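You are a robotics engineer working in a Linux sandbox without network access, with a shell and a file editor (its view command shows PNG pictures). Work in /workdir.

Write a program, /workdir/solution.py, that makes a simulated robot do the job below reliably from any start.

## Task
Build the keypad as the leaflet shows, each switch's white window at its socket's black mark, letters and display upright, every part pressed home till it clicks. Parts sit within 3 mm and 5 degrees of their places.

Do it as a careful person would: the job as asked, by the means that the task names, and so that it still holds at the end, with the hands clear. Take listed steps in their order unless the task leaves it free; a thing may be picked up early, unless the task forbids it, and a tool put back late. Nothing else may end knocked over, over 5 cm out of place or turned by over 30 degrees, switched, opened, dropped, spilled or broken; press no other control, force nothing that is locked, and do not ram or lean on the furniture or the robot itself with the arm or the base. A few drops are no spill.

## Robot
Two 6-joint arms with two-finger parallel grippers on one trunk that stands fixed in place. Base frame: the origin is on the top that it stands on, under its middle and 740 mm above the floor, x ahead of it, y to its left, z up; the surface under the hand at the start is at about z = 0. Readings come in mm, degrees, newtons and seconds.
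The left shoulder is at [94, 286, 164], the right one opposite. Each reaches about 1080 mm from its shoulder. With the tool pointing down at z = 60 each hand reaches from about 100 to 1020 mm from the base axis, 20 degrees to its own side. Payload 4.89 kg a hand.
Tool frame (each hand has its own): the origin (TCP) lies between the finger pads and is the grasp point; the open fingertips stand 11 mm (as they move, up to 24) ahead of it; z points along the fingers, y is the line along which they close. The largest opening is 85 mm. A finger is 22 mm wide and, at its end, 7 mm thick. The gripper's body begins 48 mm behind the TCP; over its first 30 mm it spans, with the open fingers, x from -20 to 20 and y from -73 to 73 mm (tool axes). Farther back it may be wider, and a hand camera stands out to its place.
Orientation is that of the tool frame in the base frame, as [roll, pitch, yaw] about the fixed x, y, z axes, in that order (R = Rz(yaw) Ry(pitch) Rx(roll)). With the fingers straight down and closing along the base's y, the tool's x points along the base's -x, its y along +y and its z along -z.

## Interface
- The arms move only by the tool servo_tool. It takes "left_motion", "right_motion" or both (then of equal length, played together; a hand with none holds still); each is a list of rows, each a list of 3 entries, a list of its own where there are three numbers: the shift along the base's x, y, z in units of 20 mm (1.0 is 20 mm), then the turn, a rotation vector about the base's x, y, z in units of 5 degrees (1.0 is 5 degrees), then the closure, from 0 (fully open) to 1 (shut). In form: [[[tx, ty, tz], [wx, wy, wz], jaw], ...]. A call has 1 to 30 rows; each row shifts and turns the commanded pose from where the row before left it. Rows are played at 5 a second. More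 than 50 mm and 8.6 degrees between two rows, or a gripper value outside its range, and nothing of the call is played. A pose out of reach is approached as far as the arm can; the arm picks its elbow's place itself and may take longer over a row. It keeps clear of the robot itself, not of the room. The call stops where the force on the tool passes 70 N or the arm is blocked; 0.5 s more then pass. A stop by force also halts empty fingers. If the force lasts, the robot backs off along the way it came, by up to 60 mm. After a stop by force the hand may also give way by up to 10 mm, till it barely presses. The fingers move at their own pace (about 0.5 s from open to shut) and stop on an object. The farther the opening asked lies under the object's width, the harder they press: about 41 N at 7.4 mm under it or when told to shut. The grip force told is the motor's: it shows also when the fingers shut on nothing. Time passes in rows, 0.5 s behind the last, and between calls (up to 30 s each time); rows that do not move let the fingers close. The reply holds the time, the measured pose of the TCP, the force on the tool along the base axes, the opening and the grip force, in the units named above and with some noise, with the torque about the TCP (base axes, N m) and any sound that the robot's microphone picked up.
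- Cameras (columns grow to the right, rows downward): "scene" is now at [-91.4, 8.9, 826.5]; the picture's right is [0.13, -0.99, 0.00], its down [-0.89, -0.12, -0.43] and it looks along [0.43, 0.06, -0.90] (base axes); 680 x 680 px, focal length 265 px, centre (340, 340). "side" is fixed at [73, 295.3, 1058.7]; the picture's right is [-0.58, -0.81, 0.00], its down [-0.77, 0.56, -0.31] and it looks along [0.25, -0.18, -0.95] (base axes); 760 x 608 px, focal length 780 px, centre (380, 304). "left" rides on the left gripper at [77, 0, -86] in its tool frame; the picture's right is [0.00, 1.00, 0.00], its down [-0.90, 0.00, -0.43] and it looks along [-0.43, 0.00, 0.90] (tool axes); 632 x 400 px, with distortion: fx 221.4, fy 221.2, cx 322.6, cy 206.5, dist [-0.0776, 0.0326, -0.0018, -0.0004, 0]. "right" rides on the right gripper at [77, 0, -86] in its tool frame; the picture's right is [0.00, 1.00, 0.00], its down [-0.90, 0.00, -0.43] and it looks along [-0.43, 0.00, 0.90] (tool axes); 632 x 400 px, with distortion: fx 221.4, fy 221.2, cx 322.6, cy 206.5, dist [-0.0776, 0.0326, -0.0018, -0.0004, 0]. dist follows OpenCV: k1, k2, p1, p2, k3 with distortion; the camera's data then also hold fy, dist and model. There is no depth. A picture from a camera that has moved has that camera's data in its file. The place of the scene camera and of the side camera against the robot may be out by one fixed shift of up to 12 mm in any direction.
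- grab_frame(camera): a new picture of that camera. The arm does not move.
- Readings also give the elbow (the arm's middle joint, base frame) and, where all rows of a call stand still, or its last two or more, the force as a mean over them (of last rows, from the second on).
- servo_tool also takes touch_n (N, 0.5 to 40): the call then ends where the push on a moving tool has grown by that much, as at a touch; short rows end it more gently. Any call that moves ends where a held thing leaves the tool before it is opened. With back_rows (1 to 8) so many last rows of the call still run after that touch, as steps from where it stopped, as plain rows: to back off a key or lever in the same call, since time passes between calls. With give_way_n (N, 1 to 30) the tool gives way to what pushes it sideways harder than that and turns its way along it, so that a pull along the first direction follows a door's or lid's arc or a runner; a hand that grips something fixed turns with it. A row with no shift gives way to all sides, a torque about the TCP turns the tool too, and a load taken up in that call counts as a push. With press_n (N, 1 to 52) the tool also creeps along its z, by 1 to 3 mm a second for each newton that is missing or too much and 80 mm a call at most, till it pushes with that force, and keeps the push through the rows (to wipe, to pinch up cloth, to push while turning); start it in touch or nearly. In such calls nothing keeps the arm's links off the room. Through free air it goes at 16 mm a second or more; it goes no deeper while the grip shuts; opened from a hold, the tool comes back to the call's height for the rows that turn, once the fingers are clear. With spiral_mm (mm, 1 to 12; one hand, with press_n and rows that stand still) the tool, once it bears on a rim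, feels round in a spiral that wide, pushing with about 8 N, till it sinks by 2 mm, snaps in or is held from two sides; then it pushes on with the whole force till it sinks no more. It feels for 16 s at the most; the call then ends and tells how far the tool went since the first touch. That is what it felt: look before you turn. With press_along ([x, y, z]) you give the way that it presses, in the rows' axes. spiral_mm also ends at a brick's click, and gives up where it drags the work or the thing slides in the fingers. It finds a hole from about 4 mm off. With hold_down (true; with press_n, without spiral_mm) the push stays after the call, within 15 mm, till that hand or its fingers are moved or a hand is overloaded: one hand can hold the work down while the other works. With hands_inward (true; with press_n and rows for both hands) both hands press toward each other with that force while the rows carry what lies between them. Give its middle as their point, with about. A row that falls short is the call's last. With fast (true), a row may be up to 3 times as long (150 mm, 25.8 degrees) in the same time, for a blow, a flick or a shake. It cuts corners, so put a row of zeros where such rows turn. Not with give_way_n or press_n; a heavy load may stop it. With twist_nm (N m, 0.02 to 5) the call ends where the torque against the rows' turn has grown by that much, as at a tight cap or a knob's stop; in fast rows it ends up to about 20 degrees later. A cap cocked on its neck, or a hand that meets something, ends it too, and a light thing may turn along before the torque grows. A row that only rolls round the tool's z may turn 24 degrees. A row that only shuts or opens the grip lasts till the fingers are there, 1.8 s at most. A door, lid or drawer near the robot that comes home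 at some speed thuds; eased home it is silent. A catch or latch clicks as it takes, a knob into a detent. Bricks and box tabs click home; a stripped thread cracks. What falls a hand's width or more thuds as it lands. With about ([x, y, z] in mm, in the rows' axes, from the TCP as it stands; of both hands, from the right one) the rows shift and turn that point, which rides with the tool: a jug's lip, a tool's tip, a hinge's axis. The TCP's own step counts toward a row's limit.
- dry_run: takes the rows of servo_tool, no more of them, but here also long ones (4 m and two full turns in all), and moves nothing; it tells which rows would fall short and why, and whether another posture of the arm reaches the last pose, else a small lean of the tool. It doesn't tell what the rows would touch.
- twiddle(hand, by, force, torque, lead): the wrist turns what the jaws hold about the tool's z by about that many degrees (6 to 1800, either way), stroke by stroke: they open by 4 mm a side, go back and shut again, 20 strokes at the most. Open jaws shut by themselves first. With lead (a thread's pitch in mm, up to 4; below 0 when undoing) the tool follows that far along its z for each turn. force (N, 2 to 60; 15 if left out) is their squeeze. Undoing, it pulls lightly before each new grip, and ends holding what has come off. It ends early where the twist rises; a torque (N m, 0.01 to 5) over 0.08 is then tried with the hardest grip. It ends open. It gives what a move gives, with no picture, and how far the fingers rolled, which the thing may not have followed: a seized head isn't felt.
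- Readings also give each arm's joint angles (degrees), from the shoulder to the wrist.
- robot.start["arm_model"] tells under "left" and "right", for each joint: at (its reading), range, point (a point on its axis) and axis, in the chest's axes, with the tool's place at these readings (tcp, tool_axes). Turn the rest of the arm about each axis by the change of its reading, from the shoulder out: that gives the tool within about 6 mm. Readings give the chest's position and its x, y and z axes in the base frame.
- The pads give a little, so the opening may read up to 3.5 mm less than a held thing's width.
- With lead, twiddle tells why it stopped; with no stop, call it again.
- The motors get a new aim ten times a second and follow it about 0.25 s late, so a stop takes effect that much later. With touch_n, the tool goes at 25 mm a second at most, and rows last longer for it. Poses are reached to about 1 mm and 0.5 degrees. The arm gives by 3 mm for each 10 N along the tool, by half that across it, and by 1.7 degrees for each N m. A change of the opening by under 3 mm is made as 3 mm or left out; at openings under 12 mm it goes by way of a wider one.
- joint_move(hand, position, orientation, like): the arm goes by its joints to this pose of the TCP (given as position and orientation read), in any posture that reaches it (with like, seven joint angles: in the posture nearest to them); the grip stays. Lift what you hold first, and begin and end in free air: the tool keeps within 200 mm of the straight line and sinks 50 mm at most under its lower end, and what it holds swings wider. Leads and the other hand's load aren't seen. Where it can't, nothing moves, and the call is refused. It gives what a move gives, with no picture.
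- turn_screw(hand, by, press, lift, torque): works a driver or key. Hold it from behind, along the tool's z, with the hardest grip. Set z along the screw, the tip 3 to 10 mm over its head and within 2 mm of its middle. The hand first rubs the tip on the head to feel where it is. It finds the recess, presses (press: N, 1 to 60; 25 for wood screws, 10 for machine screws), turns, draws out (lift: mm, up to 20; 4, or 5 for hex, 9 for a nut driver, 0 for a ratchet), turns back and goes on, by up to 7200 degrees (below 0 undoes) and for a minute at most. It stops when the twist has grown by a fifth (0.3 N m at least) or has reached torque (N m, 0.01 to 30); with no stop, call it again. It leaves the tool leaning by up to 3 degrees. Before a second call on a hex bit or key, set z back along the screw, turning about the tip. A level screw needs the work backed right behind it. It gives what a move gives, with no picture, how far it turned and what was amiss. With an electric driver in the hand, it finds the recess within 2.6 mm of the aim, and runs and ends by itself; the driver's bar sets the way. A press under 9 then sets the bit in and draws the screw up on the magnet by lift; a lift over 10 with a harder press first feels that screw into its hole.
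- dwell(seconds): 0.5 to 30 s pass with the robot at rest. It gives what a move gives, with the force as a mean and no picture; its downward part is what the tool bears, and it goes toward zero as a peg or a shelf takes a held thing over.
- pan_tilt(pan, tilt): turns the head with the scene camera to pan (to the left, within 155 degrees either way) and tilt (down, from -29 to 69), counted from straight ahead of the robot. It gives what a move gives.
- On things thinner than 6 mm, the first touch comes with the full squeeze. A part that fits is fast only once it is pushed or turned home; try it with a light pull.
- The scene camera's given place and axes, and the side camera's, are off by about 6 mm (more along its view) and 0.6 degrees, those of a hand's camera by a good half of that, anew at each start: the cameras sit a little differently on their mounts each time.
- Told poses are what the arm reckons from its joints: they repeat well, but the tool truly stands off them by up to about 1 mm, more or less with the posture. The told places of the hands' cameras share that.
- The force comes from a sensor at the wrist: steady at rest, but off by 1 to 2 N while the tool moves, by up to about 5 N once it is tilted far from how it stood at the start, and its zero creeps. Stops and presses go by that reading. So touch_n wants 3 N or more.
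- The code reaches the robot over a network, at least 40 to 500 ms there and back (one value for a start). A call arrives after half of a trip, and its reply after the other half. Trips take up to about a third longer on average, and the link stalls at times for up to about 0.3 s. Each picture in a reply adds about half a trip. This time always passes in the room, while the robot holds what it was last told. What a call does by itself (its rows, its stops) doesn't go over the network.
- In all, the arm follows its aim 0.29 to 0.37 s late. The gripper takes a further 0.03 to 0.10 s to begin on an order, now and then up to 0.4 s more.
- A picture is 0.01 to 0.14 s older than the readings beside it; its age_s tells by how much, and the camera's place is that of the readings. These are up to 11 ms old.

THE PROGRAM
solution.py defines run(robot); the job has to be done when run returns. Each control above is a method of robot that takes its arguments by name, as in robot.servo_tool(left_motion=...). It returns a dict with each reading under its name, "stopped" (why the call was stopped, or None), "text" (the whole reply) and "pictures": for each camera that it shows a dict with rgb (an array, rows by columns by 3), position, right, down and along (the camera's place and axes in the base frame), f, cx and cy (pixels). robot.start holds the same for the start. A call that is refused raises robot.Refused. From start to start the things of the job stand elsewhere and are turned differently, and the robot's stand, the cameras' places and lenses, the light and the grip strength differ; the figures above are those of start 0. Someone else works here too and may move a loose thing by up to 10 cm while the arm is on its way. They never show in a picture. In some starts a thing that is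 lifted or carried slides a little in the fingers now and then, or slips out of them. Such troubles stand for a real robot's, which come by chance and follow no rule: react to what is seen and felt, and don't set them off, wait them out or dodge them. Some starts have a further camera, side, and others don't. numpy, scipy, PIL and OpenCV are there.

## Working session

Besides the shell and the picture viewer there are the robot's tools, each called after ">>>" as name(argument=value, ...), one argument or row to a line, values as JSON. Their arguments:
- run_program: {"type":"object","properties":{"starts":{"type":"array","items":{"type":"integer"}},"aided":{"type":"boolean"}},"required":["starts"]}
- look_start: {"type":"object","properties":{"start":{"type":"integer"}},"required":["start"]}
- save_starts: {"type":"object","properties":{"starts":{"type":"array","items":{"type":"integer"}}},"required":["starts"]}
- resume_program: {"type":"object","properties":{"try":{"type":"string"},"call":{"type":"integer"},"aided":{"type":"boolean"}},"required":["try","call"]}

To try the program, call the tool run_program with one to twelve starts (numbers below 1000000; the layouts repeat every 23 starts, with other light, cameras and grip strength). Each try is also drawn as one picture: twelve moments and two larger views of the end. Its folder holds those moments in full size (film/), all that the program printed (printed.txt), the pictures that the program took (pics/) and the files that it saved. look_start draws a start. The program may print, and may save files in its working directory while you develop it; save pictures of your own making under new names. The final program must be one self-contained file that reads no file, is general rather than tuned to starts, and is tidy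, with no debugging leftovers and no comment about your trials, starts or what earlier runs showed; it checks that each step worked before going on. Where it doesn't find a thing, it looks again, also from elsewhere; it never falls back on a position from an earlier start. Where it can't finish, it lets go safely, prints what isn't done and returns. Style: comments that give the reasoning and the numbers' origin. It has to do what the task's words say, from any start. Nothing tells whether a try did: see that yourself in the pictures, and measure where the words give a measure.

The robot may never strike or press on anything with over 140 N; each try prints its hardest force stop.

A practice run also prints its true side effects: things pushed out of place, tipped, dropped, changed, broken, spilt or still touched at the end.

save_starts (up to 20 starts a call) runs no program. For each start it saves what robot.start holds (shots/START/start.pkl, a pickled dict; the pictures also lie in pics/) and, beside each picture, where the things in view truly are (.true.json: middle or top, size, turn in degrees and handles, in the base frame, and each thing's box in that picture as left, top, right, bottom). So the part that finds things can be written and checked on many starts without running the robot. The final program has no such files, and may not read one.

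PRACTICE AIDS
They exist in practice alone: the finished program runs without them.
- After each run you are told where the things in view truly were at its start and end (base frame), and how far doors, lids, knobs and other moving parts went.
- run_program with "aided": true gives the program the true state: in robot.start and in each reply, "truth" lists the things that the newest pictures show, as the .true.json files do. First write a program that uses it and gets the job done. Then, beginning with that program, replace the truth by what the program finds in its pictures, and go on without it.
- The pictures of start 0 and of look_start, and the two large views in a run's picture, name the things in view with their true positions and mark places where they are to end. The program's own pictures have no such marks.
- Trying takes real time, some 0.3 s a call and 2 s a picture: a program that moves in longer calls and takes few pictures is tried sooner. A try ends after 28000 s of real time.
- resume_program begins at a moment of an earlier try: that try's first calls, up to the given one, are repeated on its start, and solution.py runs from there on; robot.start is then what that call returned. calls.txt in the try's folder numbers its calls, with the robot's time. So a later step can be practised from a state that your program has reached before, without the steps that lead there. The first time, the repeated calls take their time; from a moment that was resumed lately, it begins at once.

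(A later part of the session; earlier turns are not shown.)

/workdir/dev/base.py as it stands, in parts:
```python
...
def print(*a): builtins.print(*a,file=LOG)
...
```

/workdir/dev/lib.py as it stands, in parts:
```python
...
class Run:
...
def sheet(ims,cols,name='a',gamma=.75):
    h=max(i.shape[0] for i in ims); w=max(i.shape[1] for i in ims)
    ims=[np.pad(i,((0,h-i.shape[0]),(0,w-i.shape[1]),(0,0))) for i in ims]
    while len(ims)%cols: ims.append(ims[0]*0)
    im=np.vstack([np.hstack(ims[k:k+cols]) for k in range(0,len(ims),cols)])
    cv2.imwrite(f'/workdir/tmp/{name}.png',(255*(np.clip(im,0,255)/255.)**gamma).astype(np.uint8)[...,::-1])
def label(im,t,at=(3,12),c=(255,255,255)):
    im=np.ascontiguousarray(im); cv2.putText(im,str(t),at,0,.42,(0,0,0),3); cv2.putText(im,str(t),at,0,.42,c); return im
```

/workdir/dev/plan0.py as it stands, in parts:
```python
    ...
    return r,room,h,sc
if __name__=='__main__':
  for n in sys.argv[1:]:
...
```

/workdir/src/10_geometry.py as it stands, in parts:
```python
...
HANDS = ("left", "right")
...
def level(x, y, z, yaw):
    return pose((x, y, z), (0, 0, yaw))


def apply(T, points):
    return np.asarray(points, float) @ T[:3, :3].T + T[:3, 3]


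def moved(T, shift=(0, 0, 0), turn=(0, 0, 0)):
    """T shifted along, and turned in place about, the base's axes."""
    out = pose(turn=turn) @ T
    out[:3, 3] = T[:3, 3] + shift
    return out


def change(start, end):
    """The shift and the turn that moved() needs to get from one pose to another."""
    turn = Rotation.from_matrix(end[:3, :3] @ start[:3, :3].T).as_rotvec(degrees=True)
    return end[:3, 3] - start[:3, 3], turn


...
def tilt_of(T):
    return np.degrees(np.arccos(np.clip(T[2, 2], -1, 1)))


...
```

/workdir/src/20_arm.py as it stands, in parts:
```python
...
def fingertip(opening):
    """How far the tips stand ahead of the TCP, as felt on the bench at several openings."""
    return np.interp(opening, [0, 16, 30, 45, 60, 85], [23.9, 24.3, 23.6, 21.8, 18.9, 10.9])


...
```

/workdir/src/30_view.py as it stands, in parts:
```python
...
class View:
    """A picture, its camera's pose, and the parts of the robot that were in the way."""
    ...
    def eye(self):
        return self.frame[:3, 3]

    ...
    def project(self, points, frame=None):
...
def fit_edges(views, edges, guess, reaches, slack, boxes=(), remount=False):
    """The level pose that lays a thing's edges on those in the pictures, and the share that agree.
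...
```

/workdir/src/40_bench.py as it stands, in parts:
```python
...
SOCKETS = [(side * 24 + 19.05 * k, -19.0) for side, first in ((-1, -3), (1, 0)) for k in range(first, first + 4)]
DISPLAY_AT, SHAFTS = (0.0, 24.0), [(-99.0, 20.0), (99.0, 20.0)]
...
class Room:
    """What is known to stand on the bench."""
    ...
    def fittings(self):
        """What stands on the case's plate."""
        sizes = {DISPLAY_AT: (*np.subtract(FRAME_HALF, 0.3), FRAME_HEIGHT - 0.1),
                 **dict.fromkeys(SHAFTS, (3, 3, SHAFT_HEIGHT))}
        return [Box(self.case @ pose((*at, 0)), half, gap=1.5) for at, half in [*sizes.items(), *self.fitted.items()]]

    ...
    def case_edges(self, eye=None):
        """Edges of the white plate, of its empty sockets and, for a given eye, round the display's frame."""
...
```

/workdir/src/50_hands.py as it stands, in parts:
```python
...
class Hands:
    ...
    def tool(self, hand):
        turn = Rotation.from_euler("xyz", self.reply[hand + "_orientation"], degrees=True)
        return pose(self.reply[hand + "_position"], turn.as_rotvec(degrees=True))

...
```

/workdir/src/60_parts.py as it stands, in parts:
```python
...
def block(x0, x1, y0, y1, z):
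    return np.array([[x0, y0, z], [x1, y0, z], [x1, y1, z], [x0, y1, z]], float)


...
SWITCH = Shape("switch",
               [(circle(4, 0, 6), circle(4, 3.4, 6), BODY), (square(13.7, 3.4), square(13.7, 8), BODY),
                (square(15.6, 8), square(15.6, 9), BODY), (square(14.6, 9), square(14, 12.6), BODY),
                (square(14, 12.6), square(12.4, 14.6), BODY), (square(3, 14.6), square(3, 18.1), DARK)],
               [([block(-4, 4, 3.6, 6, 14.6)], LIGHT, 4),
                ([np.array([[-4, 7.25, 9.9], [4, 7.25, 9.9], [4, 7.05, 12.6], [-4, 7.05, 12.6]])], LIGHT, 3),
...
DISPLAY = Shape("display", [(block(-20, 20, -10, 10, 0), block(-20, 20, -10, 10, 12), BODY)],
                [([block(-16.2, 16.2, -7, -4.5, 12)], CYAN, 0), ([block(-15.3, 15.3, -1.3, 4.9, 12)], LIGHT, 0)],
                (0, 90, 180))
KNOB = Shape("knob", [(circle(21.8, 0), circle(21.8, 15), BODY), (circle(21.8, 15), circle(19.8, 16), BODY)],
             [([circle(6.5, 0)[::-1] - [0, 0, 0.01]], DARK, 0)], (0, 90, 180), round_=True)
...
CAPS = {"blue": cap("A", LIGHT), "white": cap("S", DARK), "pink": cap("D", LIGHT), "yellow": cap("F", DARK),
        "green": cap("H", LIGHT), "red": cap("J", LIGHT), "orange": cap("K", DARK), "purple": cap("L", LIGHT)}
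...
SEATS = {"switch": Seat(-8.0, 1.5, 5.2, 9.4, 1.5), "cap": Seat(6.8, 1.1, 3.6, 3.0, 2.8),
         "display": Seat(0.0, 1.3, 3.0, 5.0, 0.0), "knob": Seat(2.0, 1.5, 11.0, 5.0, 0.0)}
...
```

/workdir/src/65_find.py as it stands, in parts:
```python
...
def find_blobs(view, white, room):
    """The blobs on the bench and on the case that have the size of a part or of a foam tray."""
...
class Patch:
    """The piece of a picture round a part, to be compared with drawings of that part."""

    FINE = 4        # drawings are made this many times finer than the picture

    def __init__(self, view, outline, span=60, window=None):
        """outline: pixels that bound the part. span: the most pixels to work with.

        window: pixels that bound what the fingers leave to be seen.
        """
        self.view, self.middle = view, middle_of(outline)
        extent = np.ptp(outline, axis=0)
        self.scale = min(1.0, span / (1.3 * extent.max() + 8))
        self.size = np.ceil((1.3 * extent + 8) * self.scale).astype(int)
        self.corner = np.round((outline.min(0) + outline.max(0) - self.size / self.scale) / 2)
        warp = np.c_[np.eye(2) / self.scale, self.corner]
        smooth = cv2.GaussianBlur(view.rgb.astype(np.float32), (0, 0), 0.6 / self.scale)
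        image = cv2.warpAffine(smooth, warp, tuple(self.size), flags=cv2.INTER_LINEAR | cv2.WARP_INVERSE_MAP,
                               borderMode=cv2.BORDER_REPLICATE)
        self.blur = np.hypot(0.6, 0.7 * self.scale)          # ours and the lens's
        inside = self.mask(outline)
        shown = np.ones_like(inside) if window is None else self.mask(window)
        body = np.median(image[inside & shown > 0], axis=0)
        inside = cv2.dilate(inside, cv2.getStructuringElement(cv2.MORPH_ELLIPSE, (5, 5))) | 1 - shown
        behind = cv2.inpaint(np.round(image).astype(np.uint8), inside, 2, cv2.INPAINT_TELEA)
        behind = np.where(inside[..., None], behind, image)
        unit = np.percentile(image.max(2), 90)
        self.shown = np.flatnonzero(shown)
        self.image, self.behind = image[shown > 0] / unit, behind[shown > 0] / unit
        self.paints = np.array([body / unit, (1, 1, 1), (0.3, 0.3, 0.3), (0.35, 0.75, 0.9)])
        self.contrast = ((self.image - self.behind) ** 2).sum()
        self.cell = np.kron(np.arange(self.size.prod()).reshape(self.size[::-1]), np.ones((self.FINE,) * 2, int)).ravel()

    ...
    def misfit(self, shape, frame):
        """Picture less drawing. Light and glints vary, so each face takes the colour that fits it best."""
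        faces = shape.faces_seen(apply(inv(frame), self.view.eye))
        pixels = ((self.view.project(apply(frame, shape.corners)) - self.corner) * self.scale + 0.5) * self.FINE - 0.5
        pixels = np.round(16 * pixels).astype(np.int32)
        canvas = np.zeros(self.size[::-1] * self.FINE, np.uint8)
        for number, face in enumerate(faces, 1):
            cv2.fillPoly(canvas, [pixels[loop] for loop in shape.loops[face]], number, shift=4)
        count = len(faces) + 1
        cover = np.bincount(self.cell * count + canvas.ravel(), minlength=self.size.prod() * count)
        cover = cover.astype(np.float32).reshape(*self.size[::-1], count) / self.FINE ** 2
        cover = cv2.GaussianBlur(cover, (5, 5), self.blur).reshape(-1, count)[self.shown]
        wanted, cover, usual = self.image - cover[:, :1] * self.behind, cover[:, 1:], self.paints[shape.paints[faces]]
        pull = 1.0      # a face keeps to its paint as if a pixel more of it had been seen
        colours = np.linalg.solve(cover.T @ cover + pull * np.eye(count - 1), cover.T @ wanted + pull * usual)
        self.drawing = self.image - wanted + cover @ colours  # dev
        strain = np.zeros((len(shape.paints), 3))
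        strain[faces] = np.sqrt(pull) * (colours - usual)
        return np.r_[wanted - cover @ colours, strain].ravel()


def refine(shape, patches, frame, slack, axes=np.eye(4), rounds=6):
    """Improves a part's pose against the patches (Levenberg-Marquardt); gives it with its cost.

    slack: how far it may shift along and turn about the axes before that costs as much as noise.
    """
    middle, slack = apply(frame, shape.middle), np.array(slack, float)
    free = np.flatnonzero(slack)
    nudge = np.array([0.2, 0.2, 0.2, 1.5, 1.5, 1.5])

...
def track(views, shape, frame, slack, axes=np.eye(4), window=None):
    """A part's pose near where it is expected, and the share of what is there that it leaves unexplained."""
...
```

View /workdir/tmp/a.png

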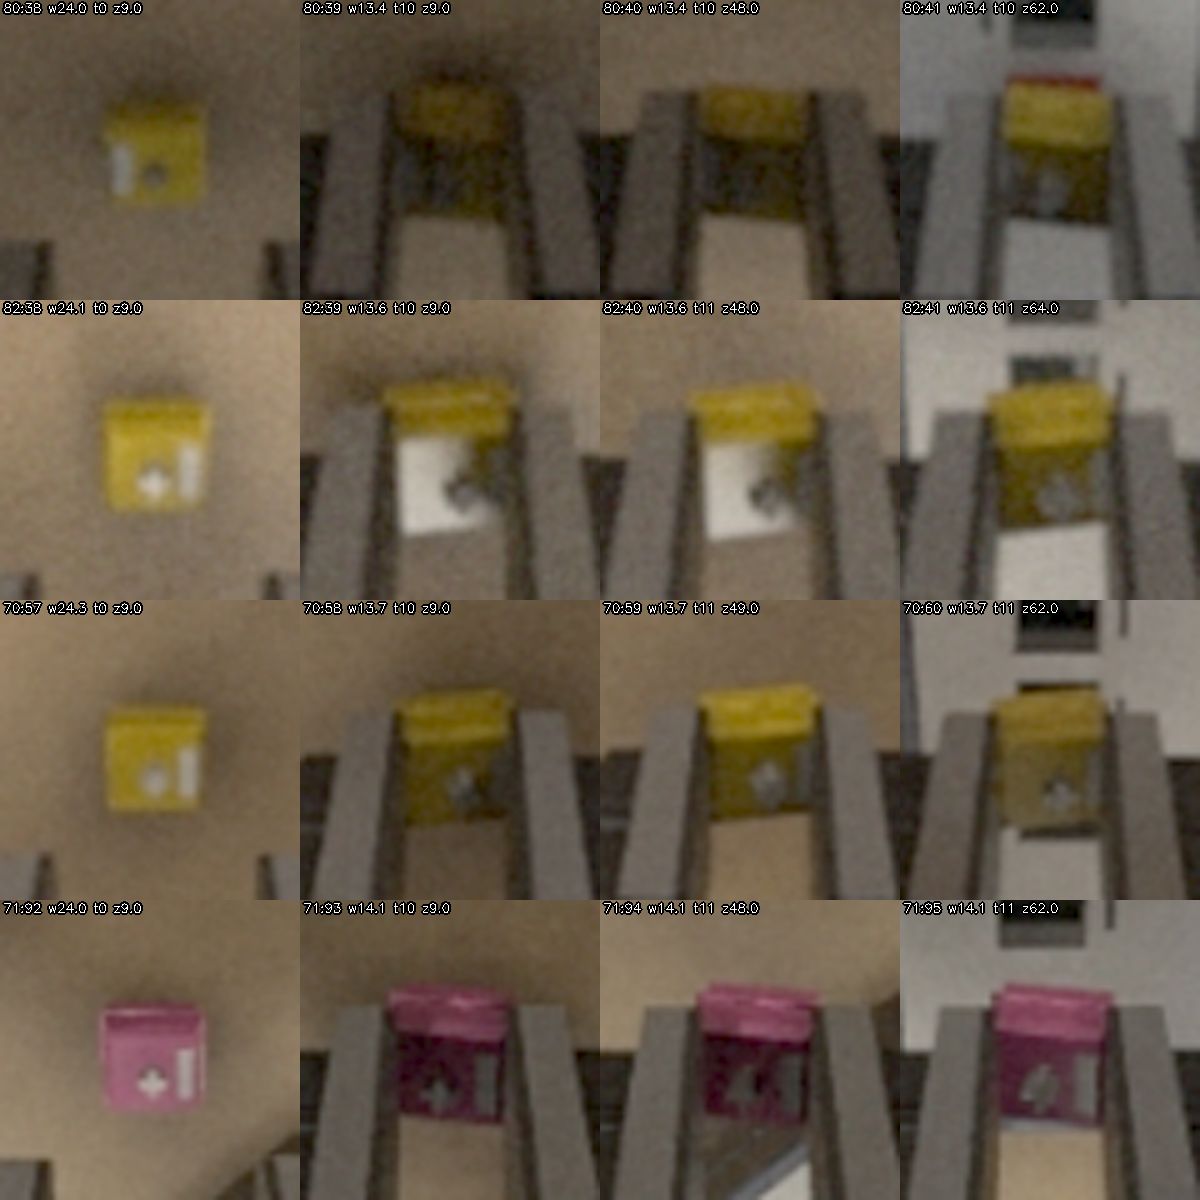

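```bash
cd /workdir/runs; p(){ echo "#### $1 $2"; awk -v n="$2" -v k="$3" '/^==/{on=(index($0,n)>0 && index(k,"," ++c[index($0,n)>0] ",")>0)} on' 020_start$1/log.txt | grep -v "dry run\|  stop:\|  case\|touch" | awk '/  pic/{printf " p%s",$2; next}{printf "\n%s",substr($0,1,110)}'; echo; }; p 70 "red switch" ,1,; p 70 "yellow switch" ,3,4,; p 73 "red switch" ,1,; p 73 "purple switch" ,1,2,3,4,; p 79 "green switch" ,1,2,
```

```text
#### 70 red switch

== the red switch t 177.6 p29 p30
  seen red switch [347.7 219.1  -0.5] yaw 39.61 tilt 0.5 un 0.03 lead 5.82 size 17.39
  grasp left [  12.  325.   34.    0.   90. -128.] width 15.6 rest None p31
  pre [0.  0.5 0. ] [ 0.   0.  -0.2] un 0.04
  at [-0.2  0.2 -0.4] [ 0.2 -0.1 -0.3] [0.3 0.6 0. ]
  width 14.4 32.5 [ 0.7  0.7 -0.1] p32
  hold [0.2 0.  0. ] [ 0. -0. -0.] un 0.01 p33
  hold [0.3 0.1 0. ] [ 0. -0. -0.] un 0.01
      ! 134 ['heard: thud', 'stopped in row 1 (left hand): the held thing left the tool; the commanded pose is
SETBACK the left arm did not get there (stopped in row 1 (left hand): the held thing left the tool; the comman
#### 70 yellow switch

== the yellow switch t 577.1 p62 p63
  seen yellow switch [ 224.6 -101.2    0. ] yaw -58.19 tilt 31.72 un 0.04 lead 1.82 size 16.89
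  grasp left [ 51. 515.  29.   1.  76. -96.] width 16.1 rest 0.0 p64
  pre [0.8 0.4 0. ] [-0.  -0.   1.9] un 0.11
  at [-0.   0.4 -0.7] [ 0.2 -0.1 -0.2] [-0.7  1.6  0.5]
  width 15.6 36.7 [-0.8  1.8  0.7] p65
  hold [ 0.4  0.7 -0. ] [-0. -0.  0.] un 0.02 p66
  hold [0.4 0.1 0. ] [-0. -0.  0.] un 0.02 p67
  hold [-0.2  0.6  0. ] [ 0. -0. -0.] un 0.09
  down [0.4 0.  1.1] [ 0.2  0.1 -0.2] [-0.1  1.   1.8] stopped in row 8 (left hand): the force on the tool cha
== the yellow switch t 618.4 p68 p69
  seen yellow switch [225.6 -99.5  -1.2] yaw 27.27 tilt 1.75 un 0.05 lead 2.33 size 17.07
  grasp left [ 58. 529.  34.  -0.  90.  85.] width 15.6 rest None p70
  pre [-0.1 -0.5  0. ] [0. 0. 1.] un 0.05
  at [-0.1 -0.3 -0.3] [-0.  -0.   0.3] [0.3 0.5 0. ]
  width 14.1 33.2 [0.3 0.3 0.4] p71
  hold [-0.3  0.2  0. ] [-0.  0. -0.] un 0.07
      ! 406 ['stopped in row 4 (left hand): the held thing left the tool; the commanded pose is now the measur p72
SETBACK it slipped out of the fingers
#### 73 red switch

== the red switch t 172.6 p29 p30
  seen red switch [376.3 332.5  -0.5] yaw -166.76 tilt 0.75 un 0.04 lead 3.16 size 17.36
  grasp left [ -9. 298.  34.  -0.  90.   5.] width 15.6 rest None p31
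  pre [-0.5 -0.2  0. ] [0. 0. 0.] un 0.04
  at [-0.2  0.1  0.6] [ 0.3  0.1 -0.4] [ 0.  -0.7  0.4]
  width 13.1 46.5 [-0.2 -2.6  4.9] p32
  hold [-0.  -0.6 -0. ] [-0.  0.  0.] un 0.02
      ! 126 ['stopped in row 3 (left hand): the held thing left the tool; the commanded pose is now the measur p33
SETBACK it slipped out of the fingers
#### 73 purple switch

== the purple switch t 776.7 p87 p88
  seen purple switch [200.2 328.   -0.6] yaw 63.01 tilt 2.16 un 0.04 lead 0.11 size 16.85 p89
  seen purple switch [200.2 328.   -0.5] yaw 62.54 tilt 1.98 un 0.04 lead 0.7 size 16.95
  grasp left [ -4. 189.  30.  12.  97. 150.] width 15.6 rest 0.0 p90
  pre [ 0.3 -0.1  0. ] [0.  0.  0.7] un 0.04
  at [-0.4  0.2  2.6] [-0.3  0.1 -0.1] [-0.4 -0.5  0.4]
  width 15.7 47.0 [-0.1 -0.4  0.1] p91
  hold [ 0.3 -0.1  0. ] [-0. -0. -0.] un 0.02 p92
  hold [-0.3  0.3 -0. ] [-0. -0. -0.] un 0.04 p93
  hold [-0.6  0.3 -0. ] [ 0.  0. -0.] un 0.02
  down [-0.  -0.1 -0.8] [0.1 0.3 0.2] [-2.1 -1.2  0.6] stopped in row 11 (left hand): the force on the tool ch
== the purple switch t 836.9 p94 p95
   gone purple [ 200.  -125.     9.1] p96 p97
  seen purple switch [181.2 -59.2  -0.3] yaw 178.83 tilt 31.13 un 0.02 lead 6.51 size 16.68
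  grasp right [ 43. 286.  29. -10.  80. -46.] width 15.69 rest 0.0 p98
  pre [ 0.1 -1.1  0. ] [-0.  -0.  -0.9] un 0.02
  at [-0.1 -0.  -0.5] [0.  0.2 0. ] [ 0.2 -0.2 -0.4]
  width 15.7 46.9 [-0.1  0.1 -0.8] p99
  hold [0.3 0.5 0. ] [-0.  0.  0.] un 0.01 p100
  hold [-0.  0. -0.] [-0.  0.  0.] un 0.01 p101
  hold [0.2 0.3 0. ] [-0.  0. -0.] un 0.03
  down [0.3 0.2 0.6] [-0.1  0.   0.1] [-0.4  0.   0.1] stopped in row 8 (right hand): the force on the tool ch
== the purple switch t 917.4 p102 p103
  seen purple switch [ 200.6 -124.6   -0.7] yaw 118.54 tilt 1.07 un 0.04 lead 4.35 size 15.84
  grasp right [ 41. 299.  34.   0.  90. 102.] width 15.6 rest None p104
  pre [-0.5  0.4  0. ] [ 0.  0. -0.] un 0.03
  at [ 0.4 -0.3  1. ] [-0.2 -0.2  0.3] [-1.4 -0.6 -0.2]
      ! 535 ['stopped in row 2 (right hand): the held thing left the tool; the commanded pose is now the measu
  width 0.0 37.8 [-0.3 -0.4 -0.2]
SETBACK the fingers did not close on it squarely
== the purple switch t 952.1 p105 p106
   gone purple [ 200.5 -124.5    9.1] p107
   gone purple [286.5 -70.8   9. ] p108
  seen purple cap [313.5 -68.7  -0.5] yaw -168.98 tilt 1.0 un 0.02 lead 4.06 size 19.96 p109 p110 p111
  seen purple switch [296.5  76.4   0.5] yaw -114.53 tilt 33.34 un 0.04 lead 4.36 size 17.83
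  grasp right [ 58. 535.  29.  -2. 104.  81.] width 15.93 rest 0.0 p112
  pre [-0.5  0.4  0. ] [ 0.  -0.  -0.9] un 0.05
  at [ 0.  -0.1  0. ] [-0.3  0.1  0. ] [ 0.2 -0.3 -0.8]
  width 15.7 46.5 [ 0.3 -0.3 -0.7] p113
  hold [0.2 0.5 0. ] [-0.  0. -0.] un 0.02 p114
  hold [ 0.1  0.2 -0. ] [-0. -0. -0.] un 0.01 p115
  hold [-0.1  0.1  0. ] [ 0.  0. -0.] un 0.05
  down [ 0.3 -0.2  0.5] [ 0.1 -0.2  0.3] [-0.7  0.6 -0.7] stopped in row 9 (right hand): the force on the tool
#### 79 green switch

== the green switch t 373.6 p43 p44
  seen green switch [360.5 343.7   0.1] yaw -153.8 tilt 33.56 un 0.05 lead 3.06 size 17.14
  grasp left [ -13.  279.   30.    0.   90. -167.] width 17.1 rest 33.56 p45
  pre [-0.2  0.3  0. ] [ 0.  -0.  -0.6] un 0.03
  at [ 0.  -0.1 -0.1] [ 0.1 -0.   0.1] [0.4 0.  0. ]
  width 16.3 32.9 [0.2 0.3 0.1] p46
  hold [-1.5 -0.2  0. ] [0. 0. 0.] un 0.34 p47
  hold [-1.4 -1.7 -0. ] [ 0. -0.  0.] un 0.05 p48
  hold [ 4.6 -1.7  0. ] [-0.  0.  0.] un 0.05
  down [ 0.3 -0.3  4.5] [ 0.   0.3 -0. ] [ 0.3 -0.3  1.2] stopped in row 4 (left hand): the force on the tool 
== the green switch t 452.9 p49 p50
  seen green switch [424.8 376.7  -0.2] yaw -0.86 tilt 2.41 un 0.08 lead 1.06 size 15.84
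  grasp left [-14. 344.  34.   0.  90. 165.] width 15.6 rest None p51
  pre [ 0.9 -0.3  0. ] [ 0.   0.  -0.9] un 0.03
  at [-0.1 -0.2  0.5] [-0.1  0.  -0.2] [ 0.6 -0.2  1. ]
  width 14.4 33.9 [ 0.5 -0.2  1. ] p52
  hold [ 0.3 -0.2 -0. ] [ 0.  0. -0.] un 0.01 p53
  hold [ 0.3 -0.4  0. ] [0. 0. 0.] un 0.01
      ! 256 ['stopped in row 5 (left hand): the held thing left the tool; the commanded pose is now the measur
SETBACK the left arm did not get there (stopped in row 5 (left hand): the held thing left the tool; the comman
```

```bash
cd /workdir/runs; p(){ echo "#### $1 $2"; awk -v n="$2" -v k="$3" '/^==/{on=(index($0,n)>0 && index(k,"," ++c[index($0,n)>0] ",")>0)} on' 020_start$1/log.txt | grep -v "dry run\|  stop:\|touch\|push" | awk '/  pic/{printf " p%s",$2; next}{printf "\n%s",substr($0,1,150)}'; echo; }; p 70 "pink switch" ,1,2,3, ; p 71 "pink switch" ,1,;  p 71 "display" ,1, | head -28; cd ../dev;  cat > x.py <<'E'
from lib import *
r=Run('020_start70'); ims=[]
for i in range(131,143):
    v=r[i]; t=min(v.truth,key=lambda t:norm(np.subtract(t['centre'],[366,410,8]))); c=v.project(np.array(t['centre'],float)).astype(int); R=36
    ims.append(label(cv2.resize(np.pad(v.rgb,((R,R),(R,R),(0,0)))[c[1]:c[1]+2*R,c[0]:c[0]+2*R],(250,250),interpolation=cv2.INTER_CUBIC),f"{i} {t['centre']} t{t['tilt']}"))
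r=Run('020_start71')
for i in (100,101,102):
    v=r[i]; c=v.project(apply(v.tool,(0,0,25))).astype(int); R=70
    ims.append(label(cv2.resize(v.rgb[c[1]-R:c[1]+R,c[0]-R:c[0]+R],(250,250),interpolation=cv2.INTER_CUBIC),i))
sheet(ims,5,gamma=.65)
E
python x.py
```

```text
#### 70 pink switch

== the pink switch t 1209.6 p129 p130
  seen pink switch [361.7 408.9  14.8] yaw -66.99 tilt 145.37 un 0.08 lead 0.4 size 18.05
  grasp left [ -64.  259.   26.   39.   56. -145.] width 17.4 rest 145.37 p131
  pre [ 2.2 -7.   0. ] [ 0.  -0.   7.8] un 0.15
SETBACK it is no longer where it was
== the pink switch t 1248.9 p132 p133
  seen pink switch [371.5 411.3   0.1] yaw 106.44 tilt 36.0 un 0.13 lead 0.01 size 18.27 p134
  seen pink switch [370.2 410.9   1. ] yaw 24.55 tilt 34.1 un 0.13 lead 0.0 size 18.41 p135
  seen pink switch [370.7 412.3   1.1] yaw 112.41 tilt 38.24 un 0.13 lead 0.0 size 18.29
  grasp left [ -65.  255.   26.   39.   56. -145.] width 17.22 rest 38.24 p136
  pre [ 0.5 -5.3  0. ] [ 0.  -0.   9.7] un 0.16
SETBACK it is no longer where it was
== the pink switch t 1301.2 p137 p138
  seen pink switch [370.8 411.5   0.1] yaw 22.48 tilt 34.15 un 0.12 lead 0.04 size 18.41 p139
  seen pink switch [370.3 411.    0.7] yaw 26.72 tilt 33.85 un 0.13 lead 0.01 size 18.48 p140
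  seen pink switch [370.7 411.7   0.9] yaw 26.1 tilt 37.72 un 0.13 lead 0.02 size 18.44
  grasp left [-25. 273.  30.   0.  90. -95.] width 18.03 rest 37.72 p141
  pre [-0.1  1.   0. ] [ 0.   0.  -0.8] un 0.09
  at [ 0.1 -0.3  0.1] [ 0.1  0.  -0.2] [ 0.7 -0.4  0.2]
  width 16.3 36.8 [ 0.4 -0.5  0.5] p142
  hold [-0.8 -0.6 -0. ] [0. 0. 0.] un 0.16 p143
  hold [-0.7 -0.1  0. ] [-0.  0. -0.] un 0.06 p144
  hold [-0.4  0.5 -0. ] [-0.  0. -0.] un 0.02
  down [ 0.2 -0.   0.1] [-0.3  0.2 -0.3] [ 0.3 -0.3  0.8] stopped in row 10 (left hand): the force on the tool changed by as much as was asked; the co
#### 71 pink switch

== the pink switch t 706.6 p90 p91
  seen pink switch [376.7 203.4   0. ] yaw -135.76 tilt 1.68 un 0.05 lead 1.04 size 18.14
  grasp left [  14.  359.   34.    0.   90. -122.] width 15.6 rest None p92
  pre [0.1 0.4 0. ] [0.  0.  0.5] un 0.08
  at [-0.5  0.5  0.6] [ 0.2 -0.2 -0.4] [ 0.6 -0.2 -0.3]
  width 14.1 40.7 [ 0.5 -0.2  2.2] p93
  hold [ 0.1 -0.8  0. ] [0. 0. 0.] un 0.08 p94
  hold [-0.3 -0.2  0. ] [ 0. -0. -0.] un 0.1 p95
  hold [-0.8 -0.8 -0. ] [-0. -0. -0.] un 0.03
   case -0.17 -1.11 0.41 -0.16 share 0.99
  tried [0. 0.] [0.2 0.1] h 3.27
  RESULT 0 False
      ! 497 ['heard: snap']
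  RESULT2 1 p96
  after [-0.   0.3  0. ] [0.  0.  0.5] un 0.08
#### 71 display

== the display t 810.4 p97 p98
  seen black display [ 454.9 -254.7    0.2] yaw 132.77 tilt 4.95 un 0.03 lead 1.91 size 30.57
  grasp right [   4.  406.   29.    0.   90. -128.] width 20.0 rest None p99
  pre [-0.8  0.2  0. ] [ 0.   0.  -0.3] un 0.17
  at [-0.9 -0.2  0.6] [ 0.1 -0.1 -0.2] [ 0.3 -0.4  0.8]
  width 20.0 47.2 [0.3 0.  0.8] p100
  hold [ 2.  -0.3  0. ] [-0.  0. -0.] un 0.01 p101
  hold [ 1.3 -0.2 -0. ] [-0.  0. -0.] un 0.02 p102
  hold [ 2.2 -0.6  0. ] [ 0. -0.  0.] un 0.07
   case -1.4 -0.89 -1.13 0.03 share 1.0
  tried [0. 0.] [ 0.2 -0.4] h 2.6
  tried [-0.4  0.2] [-0.4  0.1] h 2.7
  tried [1.  0.2] [0.9 0.3] h 2.8
  tried [-1.2 -0.2] [-1.1  0. ] h 4.5
  tried [ 1.6 -0.4] [ 1.6 -0.4] h 2.8
  tried [0.  0.8] [-0.1  0.8] h 2.6
  tried [-0.8 -1. ] [-0.8 -0.8] h 2.8
  tried [-2.2  0. ] [-3.  -0.3] h 4.3
  tried [-1.6  0.6] [-1.3  0.4] h 2.8
  tried [ 0.6 -1. ] [ 0.8 -0.9] h 3.0
  tried [1.6 0.8] [1.3 1.1] h 2.7
  tried [2.6 0.2] [2.6 0.1] h 2.5
SETBACK it does not go into its place
    no route right [ 44. 543.  74.   0.  90. 134.] [ 55. 481.  70.   0.  90.  -5.] [-2.5 -7.1]
    no route right [ 44. 543.  74.   0.  90. 134.] [ 55. 480.  70.   0.  90. -35.] [-2.5 -7.1]
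    no route right [ 44. 543.  74.   0.  90. 134.] [ 57. 505.  70.   0.  90.  27.] [-2.5 -7.1]
```

View /workdir/tmp/a.png

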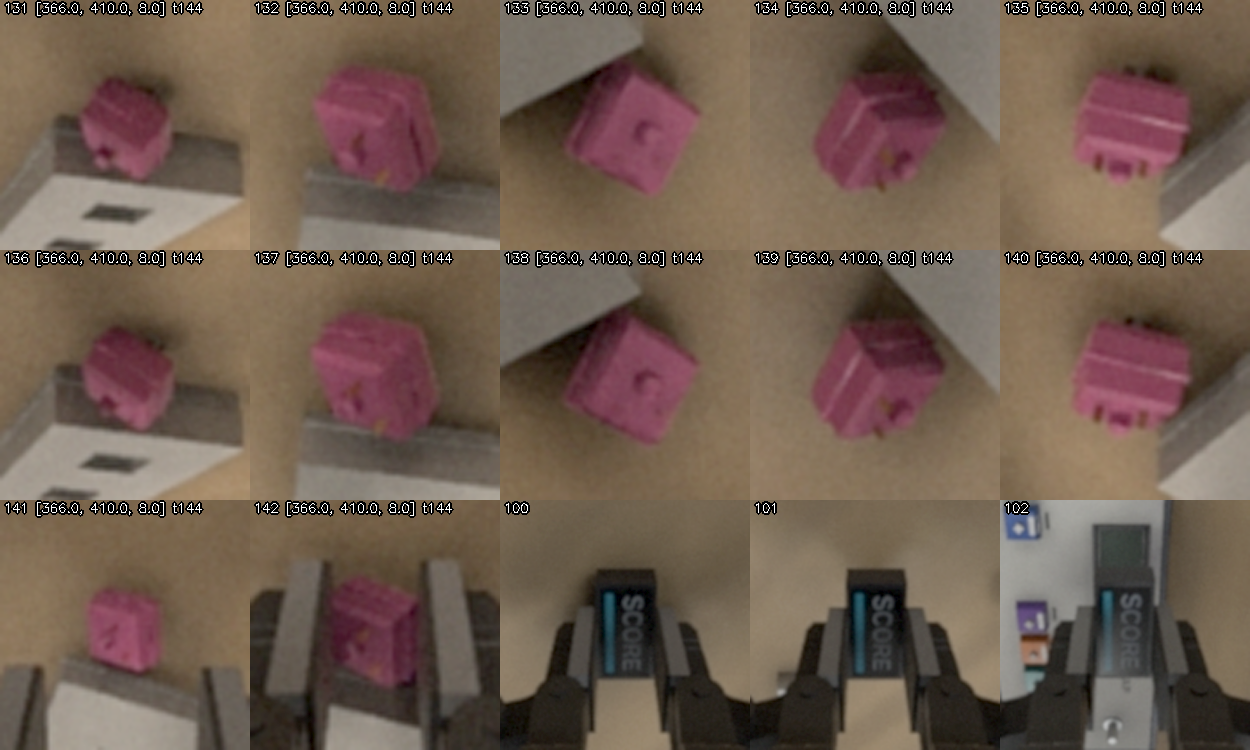

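```bash
cd /workdir/dev
cat > mkset.py <<'E'
"""collects small crops for benchmarks: tracks (pre/hold/after) and inspections"""
from lib import *
import re,sys,os
SH=dict(CAPS,switch=SWITCH,display=DISPLAY,knob=KNOB)
def crop(v,p,R=70):
    c=v.project(p).astype(int); lo=np.maximum(c-R,0); w=View.__new__(View); w.__dict__.update(v.__dict__)
    w.rgb=v.rgb[lo[1]:c[1]+R,lo[0]:c[0]+R].copy(); w.centre=v.centre-lo; w.blockers=[]; w.truth=w.case=w.fitted=None; return w,lo
for name in sys.argv[1:]:
  for d in sorted(glob.glob(f'/workdir/runs/{name}*')):
    nm=os.path.basename(d); out=f'/workdir/tmp/set_{nm}.pkl'
    if os.path.exists(out): continue
    r=Run(nm); D={}; T=[]; I=[]
    for i,n,F in r.d['dbg']: D[i]=(n,F)
    pics=[]; grp=0
    for l in open(d+'/log.txt'):
        s=l.split()
        if not s: continue
        if s[0]=='pic': i=int(s[1]); pics.append(i)
        if s[0]=='==': pics=[]
        if s[0] in('pre','hold','after') and i in D:
            grp+=s[0]=='pre'; n,F=D[i]; v=r[i]; m=apply(F,SH[n].middle)
            t=min(v.truth,key=lambda t:norm(t['centre']-m)) if v.truth else None
            if t and norm(t['centre']-m)>12: t=None
            if s[0]=='pre':
                q=[np.array(x.split(),float) for x in re.findall(r'\[([^\]]*)\]',l)]; F=moved(F,-q[0],-q[1])
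            if s[0]=='after':
                room=Room(); room.case=v.case; room.fitted=dict(v.fitted); at=min(SOCKETS+[DISPLAY_AT]+SHAFTS,key=lambda a:norm(apply(v.case,(*a,0))[:2]-m[:2])); room.fitted[at]=SH[n].half*[1,1,2]+[0,0,SEATS[SH[n].kind].home]
                c,share,_=fit_edges([v],room.case_edges(v.eye),room.case,(4,2.5,2),(5,5,1,3),room.fittings()); F=c@level(*at,SEATS[SH[n].kind].home,0)
            T.append(dict(kind=s[0],run=nm,i=i,grp=grp,n=n,F=F,v=crop(v,m)[0].__dict__,t=t))
        if s[0]=='seen' and len(pics)>=2:
            p=np.array(re.findall(r'\[([^\]]*)\]',l)[0].split(),float)+[0,0,6]; sight=[]; t=None
            for k in pics[-2:]:
                v=r[k]; room=Room(); room.case=v.case; room.fitted=v.fitted; room.bench=r.d['bench']; room.leaflet=r.d['leaflet']
                B=[b for b in find_blobs(v,r.d['white'][v.hand],room) if norm(b.place[:2]-p[:2])<16 and not b.is_cut and norm(b.place-v.eye)<260 and b.colour!='tray']
                if not B or not v.truth: break
                b=B[0]; w,lo=crop(v,b.place); b.hull=b.hull-lo.astype(np.float32); sight.append((w.__dict__,b.__dict__))
                t=min(v.truth,key=lambda t:norm(t['centre']-b.place))
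            if len(sight)==2 and norm(t['centre']-b.place)<10: I.append(dict(run=nm,i=pics[-1],colour=s[1],sight=sight,t=t))
    pickle.dump((T,I),open(out,'wb')); print(nm,len(T),len(I))
E
cat > bench.py <<'E'
from lib import *
SH=dict(CAPS,switch=SWITCH,display=DISPLAY,knob=KNOB)
def obj(c,d): o=c.__new__(c); o.__dict__.update(d); return o
def load(pat='*'):
    T,I=[],[]
    for f in sorted(glob.glob(f'/workdir/tmp/set_{pat}.pkl')):
        a,b=pickle.load(open(f,'rb')); T+=a; I+=b
    for t in T: t['v']=obj(View,t['v'])
    for s in I: s['sight']=[(obj(View,v),obj(Blob,b)) for v,b in s['sight']]
    return T,I
E
time python mkset.py 019 020
```

```text
019_start46 118 20
019_start49 112 19
019_start51 101 15
020_start70 68 31
020_start71 52 11
020_start73 130 30
020_start78 111 18
020_start79 17 7
020_start80 9 5
020_start82 9 5
020_start83 103 17
real	1m46.195s
user	1m44.647s
sys	0m1.745s
```

```bash
cd /workdir; python - <<'E'
def sub(f,a,b,n=1):
    s=open(f).read(); assert s.count(a)>=1,(f,a); open(f,'w').write(s.replace(a,b,n))
f='src/65_find.py'
s=open(f).read()
a=s.index("        wanted, cover, usual = self.image - cover"); b=s.index("def refine(")
s=s[:a]+'''        wanted, cover, paints = self.image - cover[:, :1] * self.behind, cover[:, 1:], shape.paints[faces]
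        wanted -= cover @ self.paints[paints]
        springs = self.stiffness[paints] * np.sqrt(cover.sum(0) + self.EXTRA)[:, None, None]
        system = np.kron(cover.T @ cover, np.eye(3)).reshape(count - 1, 3, count - 1, 3)
        system[np.arange(count - 1), :, np.arange(count - 1)] += springs.transpose(0, 2, 1) @ springs
        tints = np.linalg.solve(system.reshape(3 * count - 3, -1), (cover.T @ wanted).ravel()).reshape(-1, 3)
        self.drawing = self.image - wanted + cover @ tints  # dev
        strain = np.zeros((len(shape.paints), 3))
        strain[faces] = (springs @ tints[..., None])[..., 0]
        return np.r_[wanted - cover @ tints, strain].ravel()


'''+s[b:]
open(f,'w').write(s)
sub(f,'''        self.contrast = ((self''','''        # Shade makes a face darker, glare makes it paler, and nothing changes its hue.
        axes = [np.linalg.qr(np.c_[paint, (1, 1, 1.001), (1, -1, 0)])[0].T for paint in self.paints]
        self.stiffness = np.array(self.STIFF)[..., None] * axes
        self.contrast = ((self''')
sub(f,'''    FINE = 4 ''','''    STIFF = [(0.1, 0.3, 1), (0.1, 1, 1), (0.1, 0.2, 0.2), (0.1, 0.3, 1)]
    EXTRA = 10
    FINE = 4 ''')
E
cd dev; cat > b1.py <<'E'
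from bench import *
import collections,sys,time
T,I=load()
def rs(x): x=np.array(x); return f"{np.median(x):+.2f} sd{1.48*np.median(abs(x-np.median(x))):.2f} rms{x.std():.2f}"
def evaluate(tag,kinds=('hold','after','pre'),slack=(1.5,1,0,0,0,0)):
    G=collections.defaultdict(list); A=collections.defaultdict(list); P=[]; U=collections.defaultdict(list)
    for t in T:
        if t['kind'] not in kinds: continue
        v,sh,F=t['v'],SH[t['n']],t['F']
        if t['t'] and abs(t['t']['tilt']-tilt_of(F))>4: continue
        if t['kind']=='hold':
            if abs((inv(v.tool)@F)[2,2])<.95: continue
            half=v.width/2-1; w=v.project(apply(v.tool,block(-40,40,-half,half,fingertip(2*half))))
            f,un=S.track([v],sh,F,slack,v.tool,w); G[sh.kind,t['run'],t['grp']].append(v.tool[:3,:3].T@change(F,f)[0]); t['e']=G[sh.kind,t['run'],t['grp']][-1]; t['f']=f
        elif t['kind']=='after':
            f,un=S.track([v],sh,F,(2,2,0,0,0,0 if sh.round else 3)); A[sh.kind].append(v.tool[:3,:3].T@change(F,f)[0])
        else:
            f,un=S.track([v],sh,F,(1.5,1.5,0,0,0,0 if sh.round else 3))
            if t['t']: P.append(v.tool[:3,:3].T@(apply(f,sh.middle)-t['t']['centre']))
        U[t['kind']].append(un); t['un']=un
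    print('##',tag,{k:np.percentile(u,[50,95,100]).round(2).tolist() for k,u in U.items()})
    for kind in ('switch','cap','display','knob'):
        g=[np.array(x) for k,x in G.items() if k[0]==kind and len(x)>=3]; s=kind.ljust(8)
        if g: s+=f"hold mean {rs([x[:,0].mean() for x in g])} | within {rs(np.concatenate([(x[:,0]-x[:,0].mean())*1.22 for x in g]))} y {rs(np.concatenate([x[:,1] for x in g]))}"
        if A[kind]: s+=f" | after x {rs([a[0] for a in A[kind]])}"
        print(s)
    if P: P=np.array(P); print('pre x',rs(P[:,0]),'y',rs(P[:,1]),'max',np.sort(norm(P[:,:2],axis=1))[-4:])
if __name__=='__main__':
    for st,ex in (([(.01,.01,.01)]*4,1e4),([(0.1, 0.3, 1), (0.1, 1, 1), (0.1, 0.2, 0.2), (0.1, 0.3, 1)],10),([(0.2, 0.6, 2), (0.2, 2, 2), (0.2, 0.3, 0.3), (0.2, 0.6, 2)],10)):
        Patch.STIFF,Patch.EXTRA=st,ex; t0=time.time(); evaluate(st); print(time.time()-t0)
E
python b1.py
```

```text
## [(0.01, 0.01, 0.01), (0.01, 0.01, 0.01), (0.01, 0.01, 0.01), (0.01, 0.01, 0.01)] {'pre': [0.04, 0.1, 0.17], 'hold': [0.02, 0.09, 0.31], 'after': [0.07, 0.14, 0.24]}
switch  hold mean +0.22 sd0.34 rms0.37 | within +0.00 sd0.46 rms0.48 y +0.00 sd0.25 rms0.27 | after x +0.24 sd0.44 rms0.47
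cap     hold mean +0.05 sd0.31 rms0.37 | within +0.03 sd0.39 rms0.42 y +0.05 sd0.32 rms0.32 | after x +0.81 sd0.36 rms0.97
display hold mean +0.21 sd0.61 rms0.71 | within +0.11 sd0.47 rms0.39 y -0.23 sd0.32 rms0.31 | after x +1.85 sd0.44 rms0.37
knob    hold mean -0.24 sd0.26 rms0.45 | within -0.00 sd0.33 rms0.47 y +0.04 sd0.27 rms0.26 | after x +0.14 sd0.66 rms0.81
pre x +0.40 sd0.50 rms0.66 y -0.03 sd0.39 rms0.48 max [1.63 1.79 1.79 4.24]
45.940634965896606
## [(0.1, 0.3, 1), (0.1, 1, 1), (0.1, 0.2, 0.2), (0.1, 0.3, 1)] {'pre': [0.04, 0.09, 0.17], 'hold': [0.02, 0.08, 0.29], 'after': [0.07, 0.14, 0.28]}
switch  hold mean +0.20 sd0.34 rms0.38 | within +0.00 sd0.45 rms0.48 y +0.00 sd0.27 rms0.27 | after x +0.17 sd0.44 rms0.50
cap     hold mean +0.06 sd0.31 rms0.36 | within +0.02 sd0.39 rms0.43 y +0.04 sd0.32 rms0.33 | after x +0.81 sd0.34 rms1.00
display hold mean +0.12 sd0.52 rms0.69 | within -0.01 sd0.53 rms0.45 y -0.13 sd0.51 rms0.34 | after x +1.55 sd0.23 rms0.30
knob    hold mean -0.19 sd0.31 rms0.42 | within +0.07 sd0.30 rms0.42 y -0.02 sd0.26 rms0.24 | after x +0.04 sd0.32 rms0.70
pre x +0.38 sd0.50 rms0.65 y -0.05 sd0.46 rms0.49 max [1.57 1.78 1.87 4.14]
40.54327464103699
## [(0.2, 0.6, 2), (0.2, 2, 2), (0.2, 0.3, 0.3), (0.2, 0.6, 2)] {'pre': [0.05, 0.13, 0.2], 'hold': [0.03, 0.1, 0.31], 'after': [0.09, 0.17, 0.27]}
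switch  hold mean +0.18 sd0.33 rms0.36 | within -0.01 sd0.43 rms0.47 y +0.00 sd0.27 rms0.29 | after x +0.18 sd0.41 rms0.51
cap     hold mean +0.05 sd0.30 rms0.37 | within +0.02 sd0.38 rms0.44 y +0.03 sd0.32 rms0.33 | after x +0.68 sd0.41 rms1.25
display hold mean +0.17 sd0.49 rms0.69 | within -0.02 sd0.41 rms0.41 y -0.24 sd0.41 rms0.32 | after x +1.73 sd0.31 rms0.25
knob    hold mean -0.14 sd0.38 rms0.45 | within +0.08 sd0.30 rms0.38 y +0.02 sd0.26 rms0.25 | after x +0.16 sd0.57 rms0.85
pre x +0.38 sd0.55 rms0.66 y -0.04 sd0.46 rms0.49 max [1.61 1.74 1.76 4.21]
41.165303468704224
```

```bash
cd /workdir/dev; cat > x.py <<'E'
from lib import *
for nm in ('020_start83','019_start49'):
    r=Run(nm)
    for h in HANDS:
        M=[inv(d['tool'])@d['told'] for d in r.d['views'] if d['hand']==h]
        c=np.array([np.r_[change(M[0],m)] for m in M]); p=np.array([apply(m,apply(inv(M[0]),(0,0,22)))-[0,0,22] for m in M])
        print(nm,h,len(M),M[0][:3,3],'sd',c.std(0),'at part',p.std(0),abs(p-p.mean(0)).max(0))
print(M[0]); 
E
python x.py; cat ../start0/pics/000_right.json; ls ../runs/020_start83 ../runs/020_start83/pics | head -20
```

```text
020_start83 left 98 [ 76.36   0.05 -86.35] sd [0.22 0.25 0.17 0.05 0.04 0.05] at part [0.19 0.22 0.17] [0.53 0.5  0.53]
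020_start83 right 77 [ 77.08   0.21 -86.02] sd [0.25 0.33 0.2  0.03 0.04 0.04] at part [0.25 0.32 0.19] [0.54 0.68 0.54]
019_start49 left 95 [ 76.72   0.28 -86.3 ] sd [0.21 0.22 0.15 0.05 0.03 0.03] at part [0.22 0.21 0.14] [0.6  0.62 0.33]
019_start49 right 92 [ 76.63  -0.84 -85.42] sd [0.36 0.43 0.2  0.05 0.05 0.04] at part [0.35 0.41 0.19] [0.75 0.83 0.64]
[[ -0.    -0.9   -0.43  76.63]
 [  1.    -0.     0.    -0.84]
 [ -0.    -0.43   0.9  -85.42]
 [  0.     0.     0.     1.  ]]
{"position": [397.6, -6.6, 341.9], "right": [0.0015, 1.0, 0.0004], "down": [0.9021, -0.0015, 0.4316], "along": [0.4316, -0.0004, -0.9021], "f": 221.4, "cx": 322.6, "cy": 206.5, "fy": 221.2, "dist": [-0.0776, 0.0326, -0.0018, -0.0004, 0], "model": "radial", "age_s": 0.128}../runs/020_start83:
calls.txt
film
film.png
log.txt
pics
printed.txt
solution.py
views.pkl

../runs/020_start83/pics:
000_left.json
000_left.png
000_right.json
000_right.png
000_scene.json
000_scene.png
000_side.json
000_side.png
016_scene.json
```

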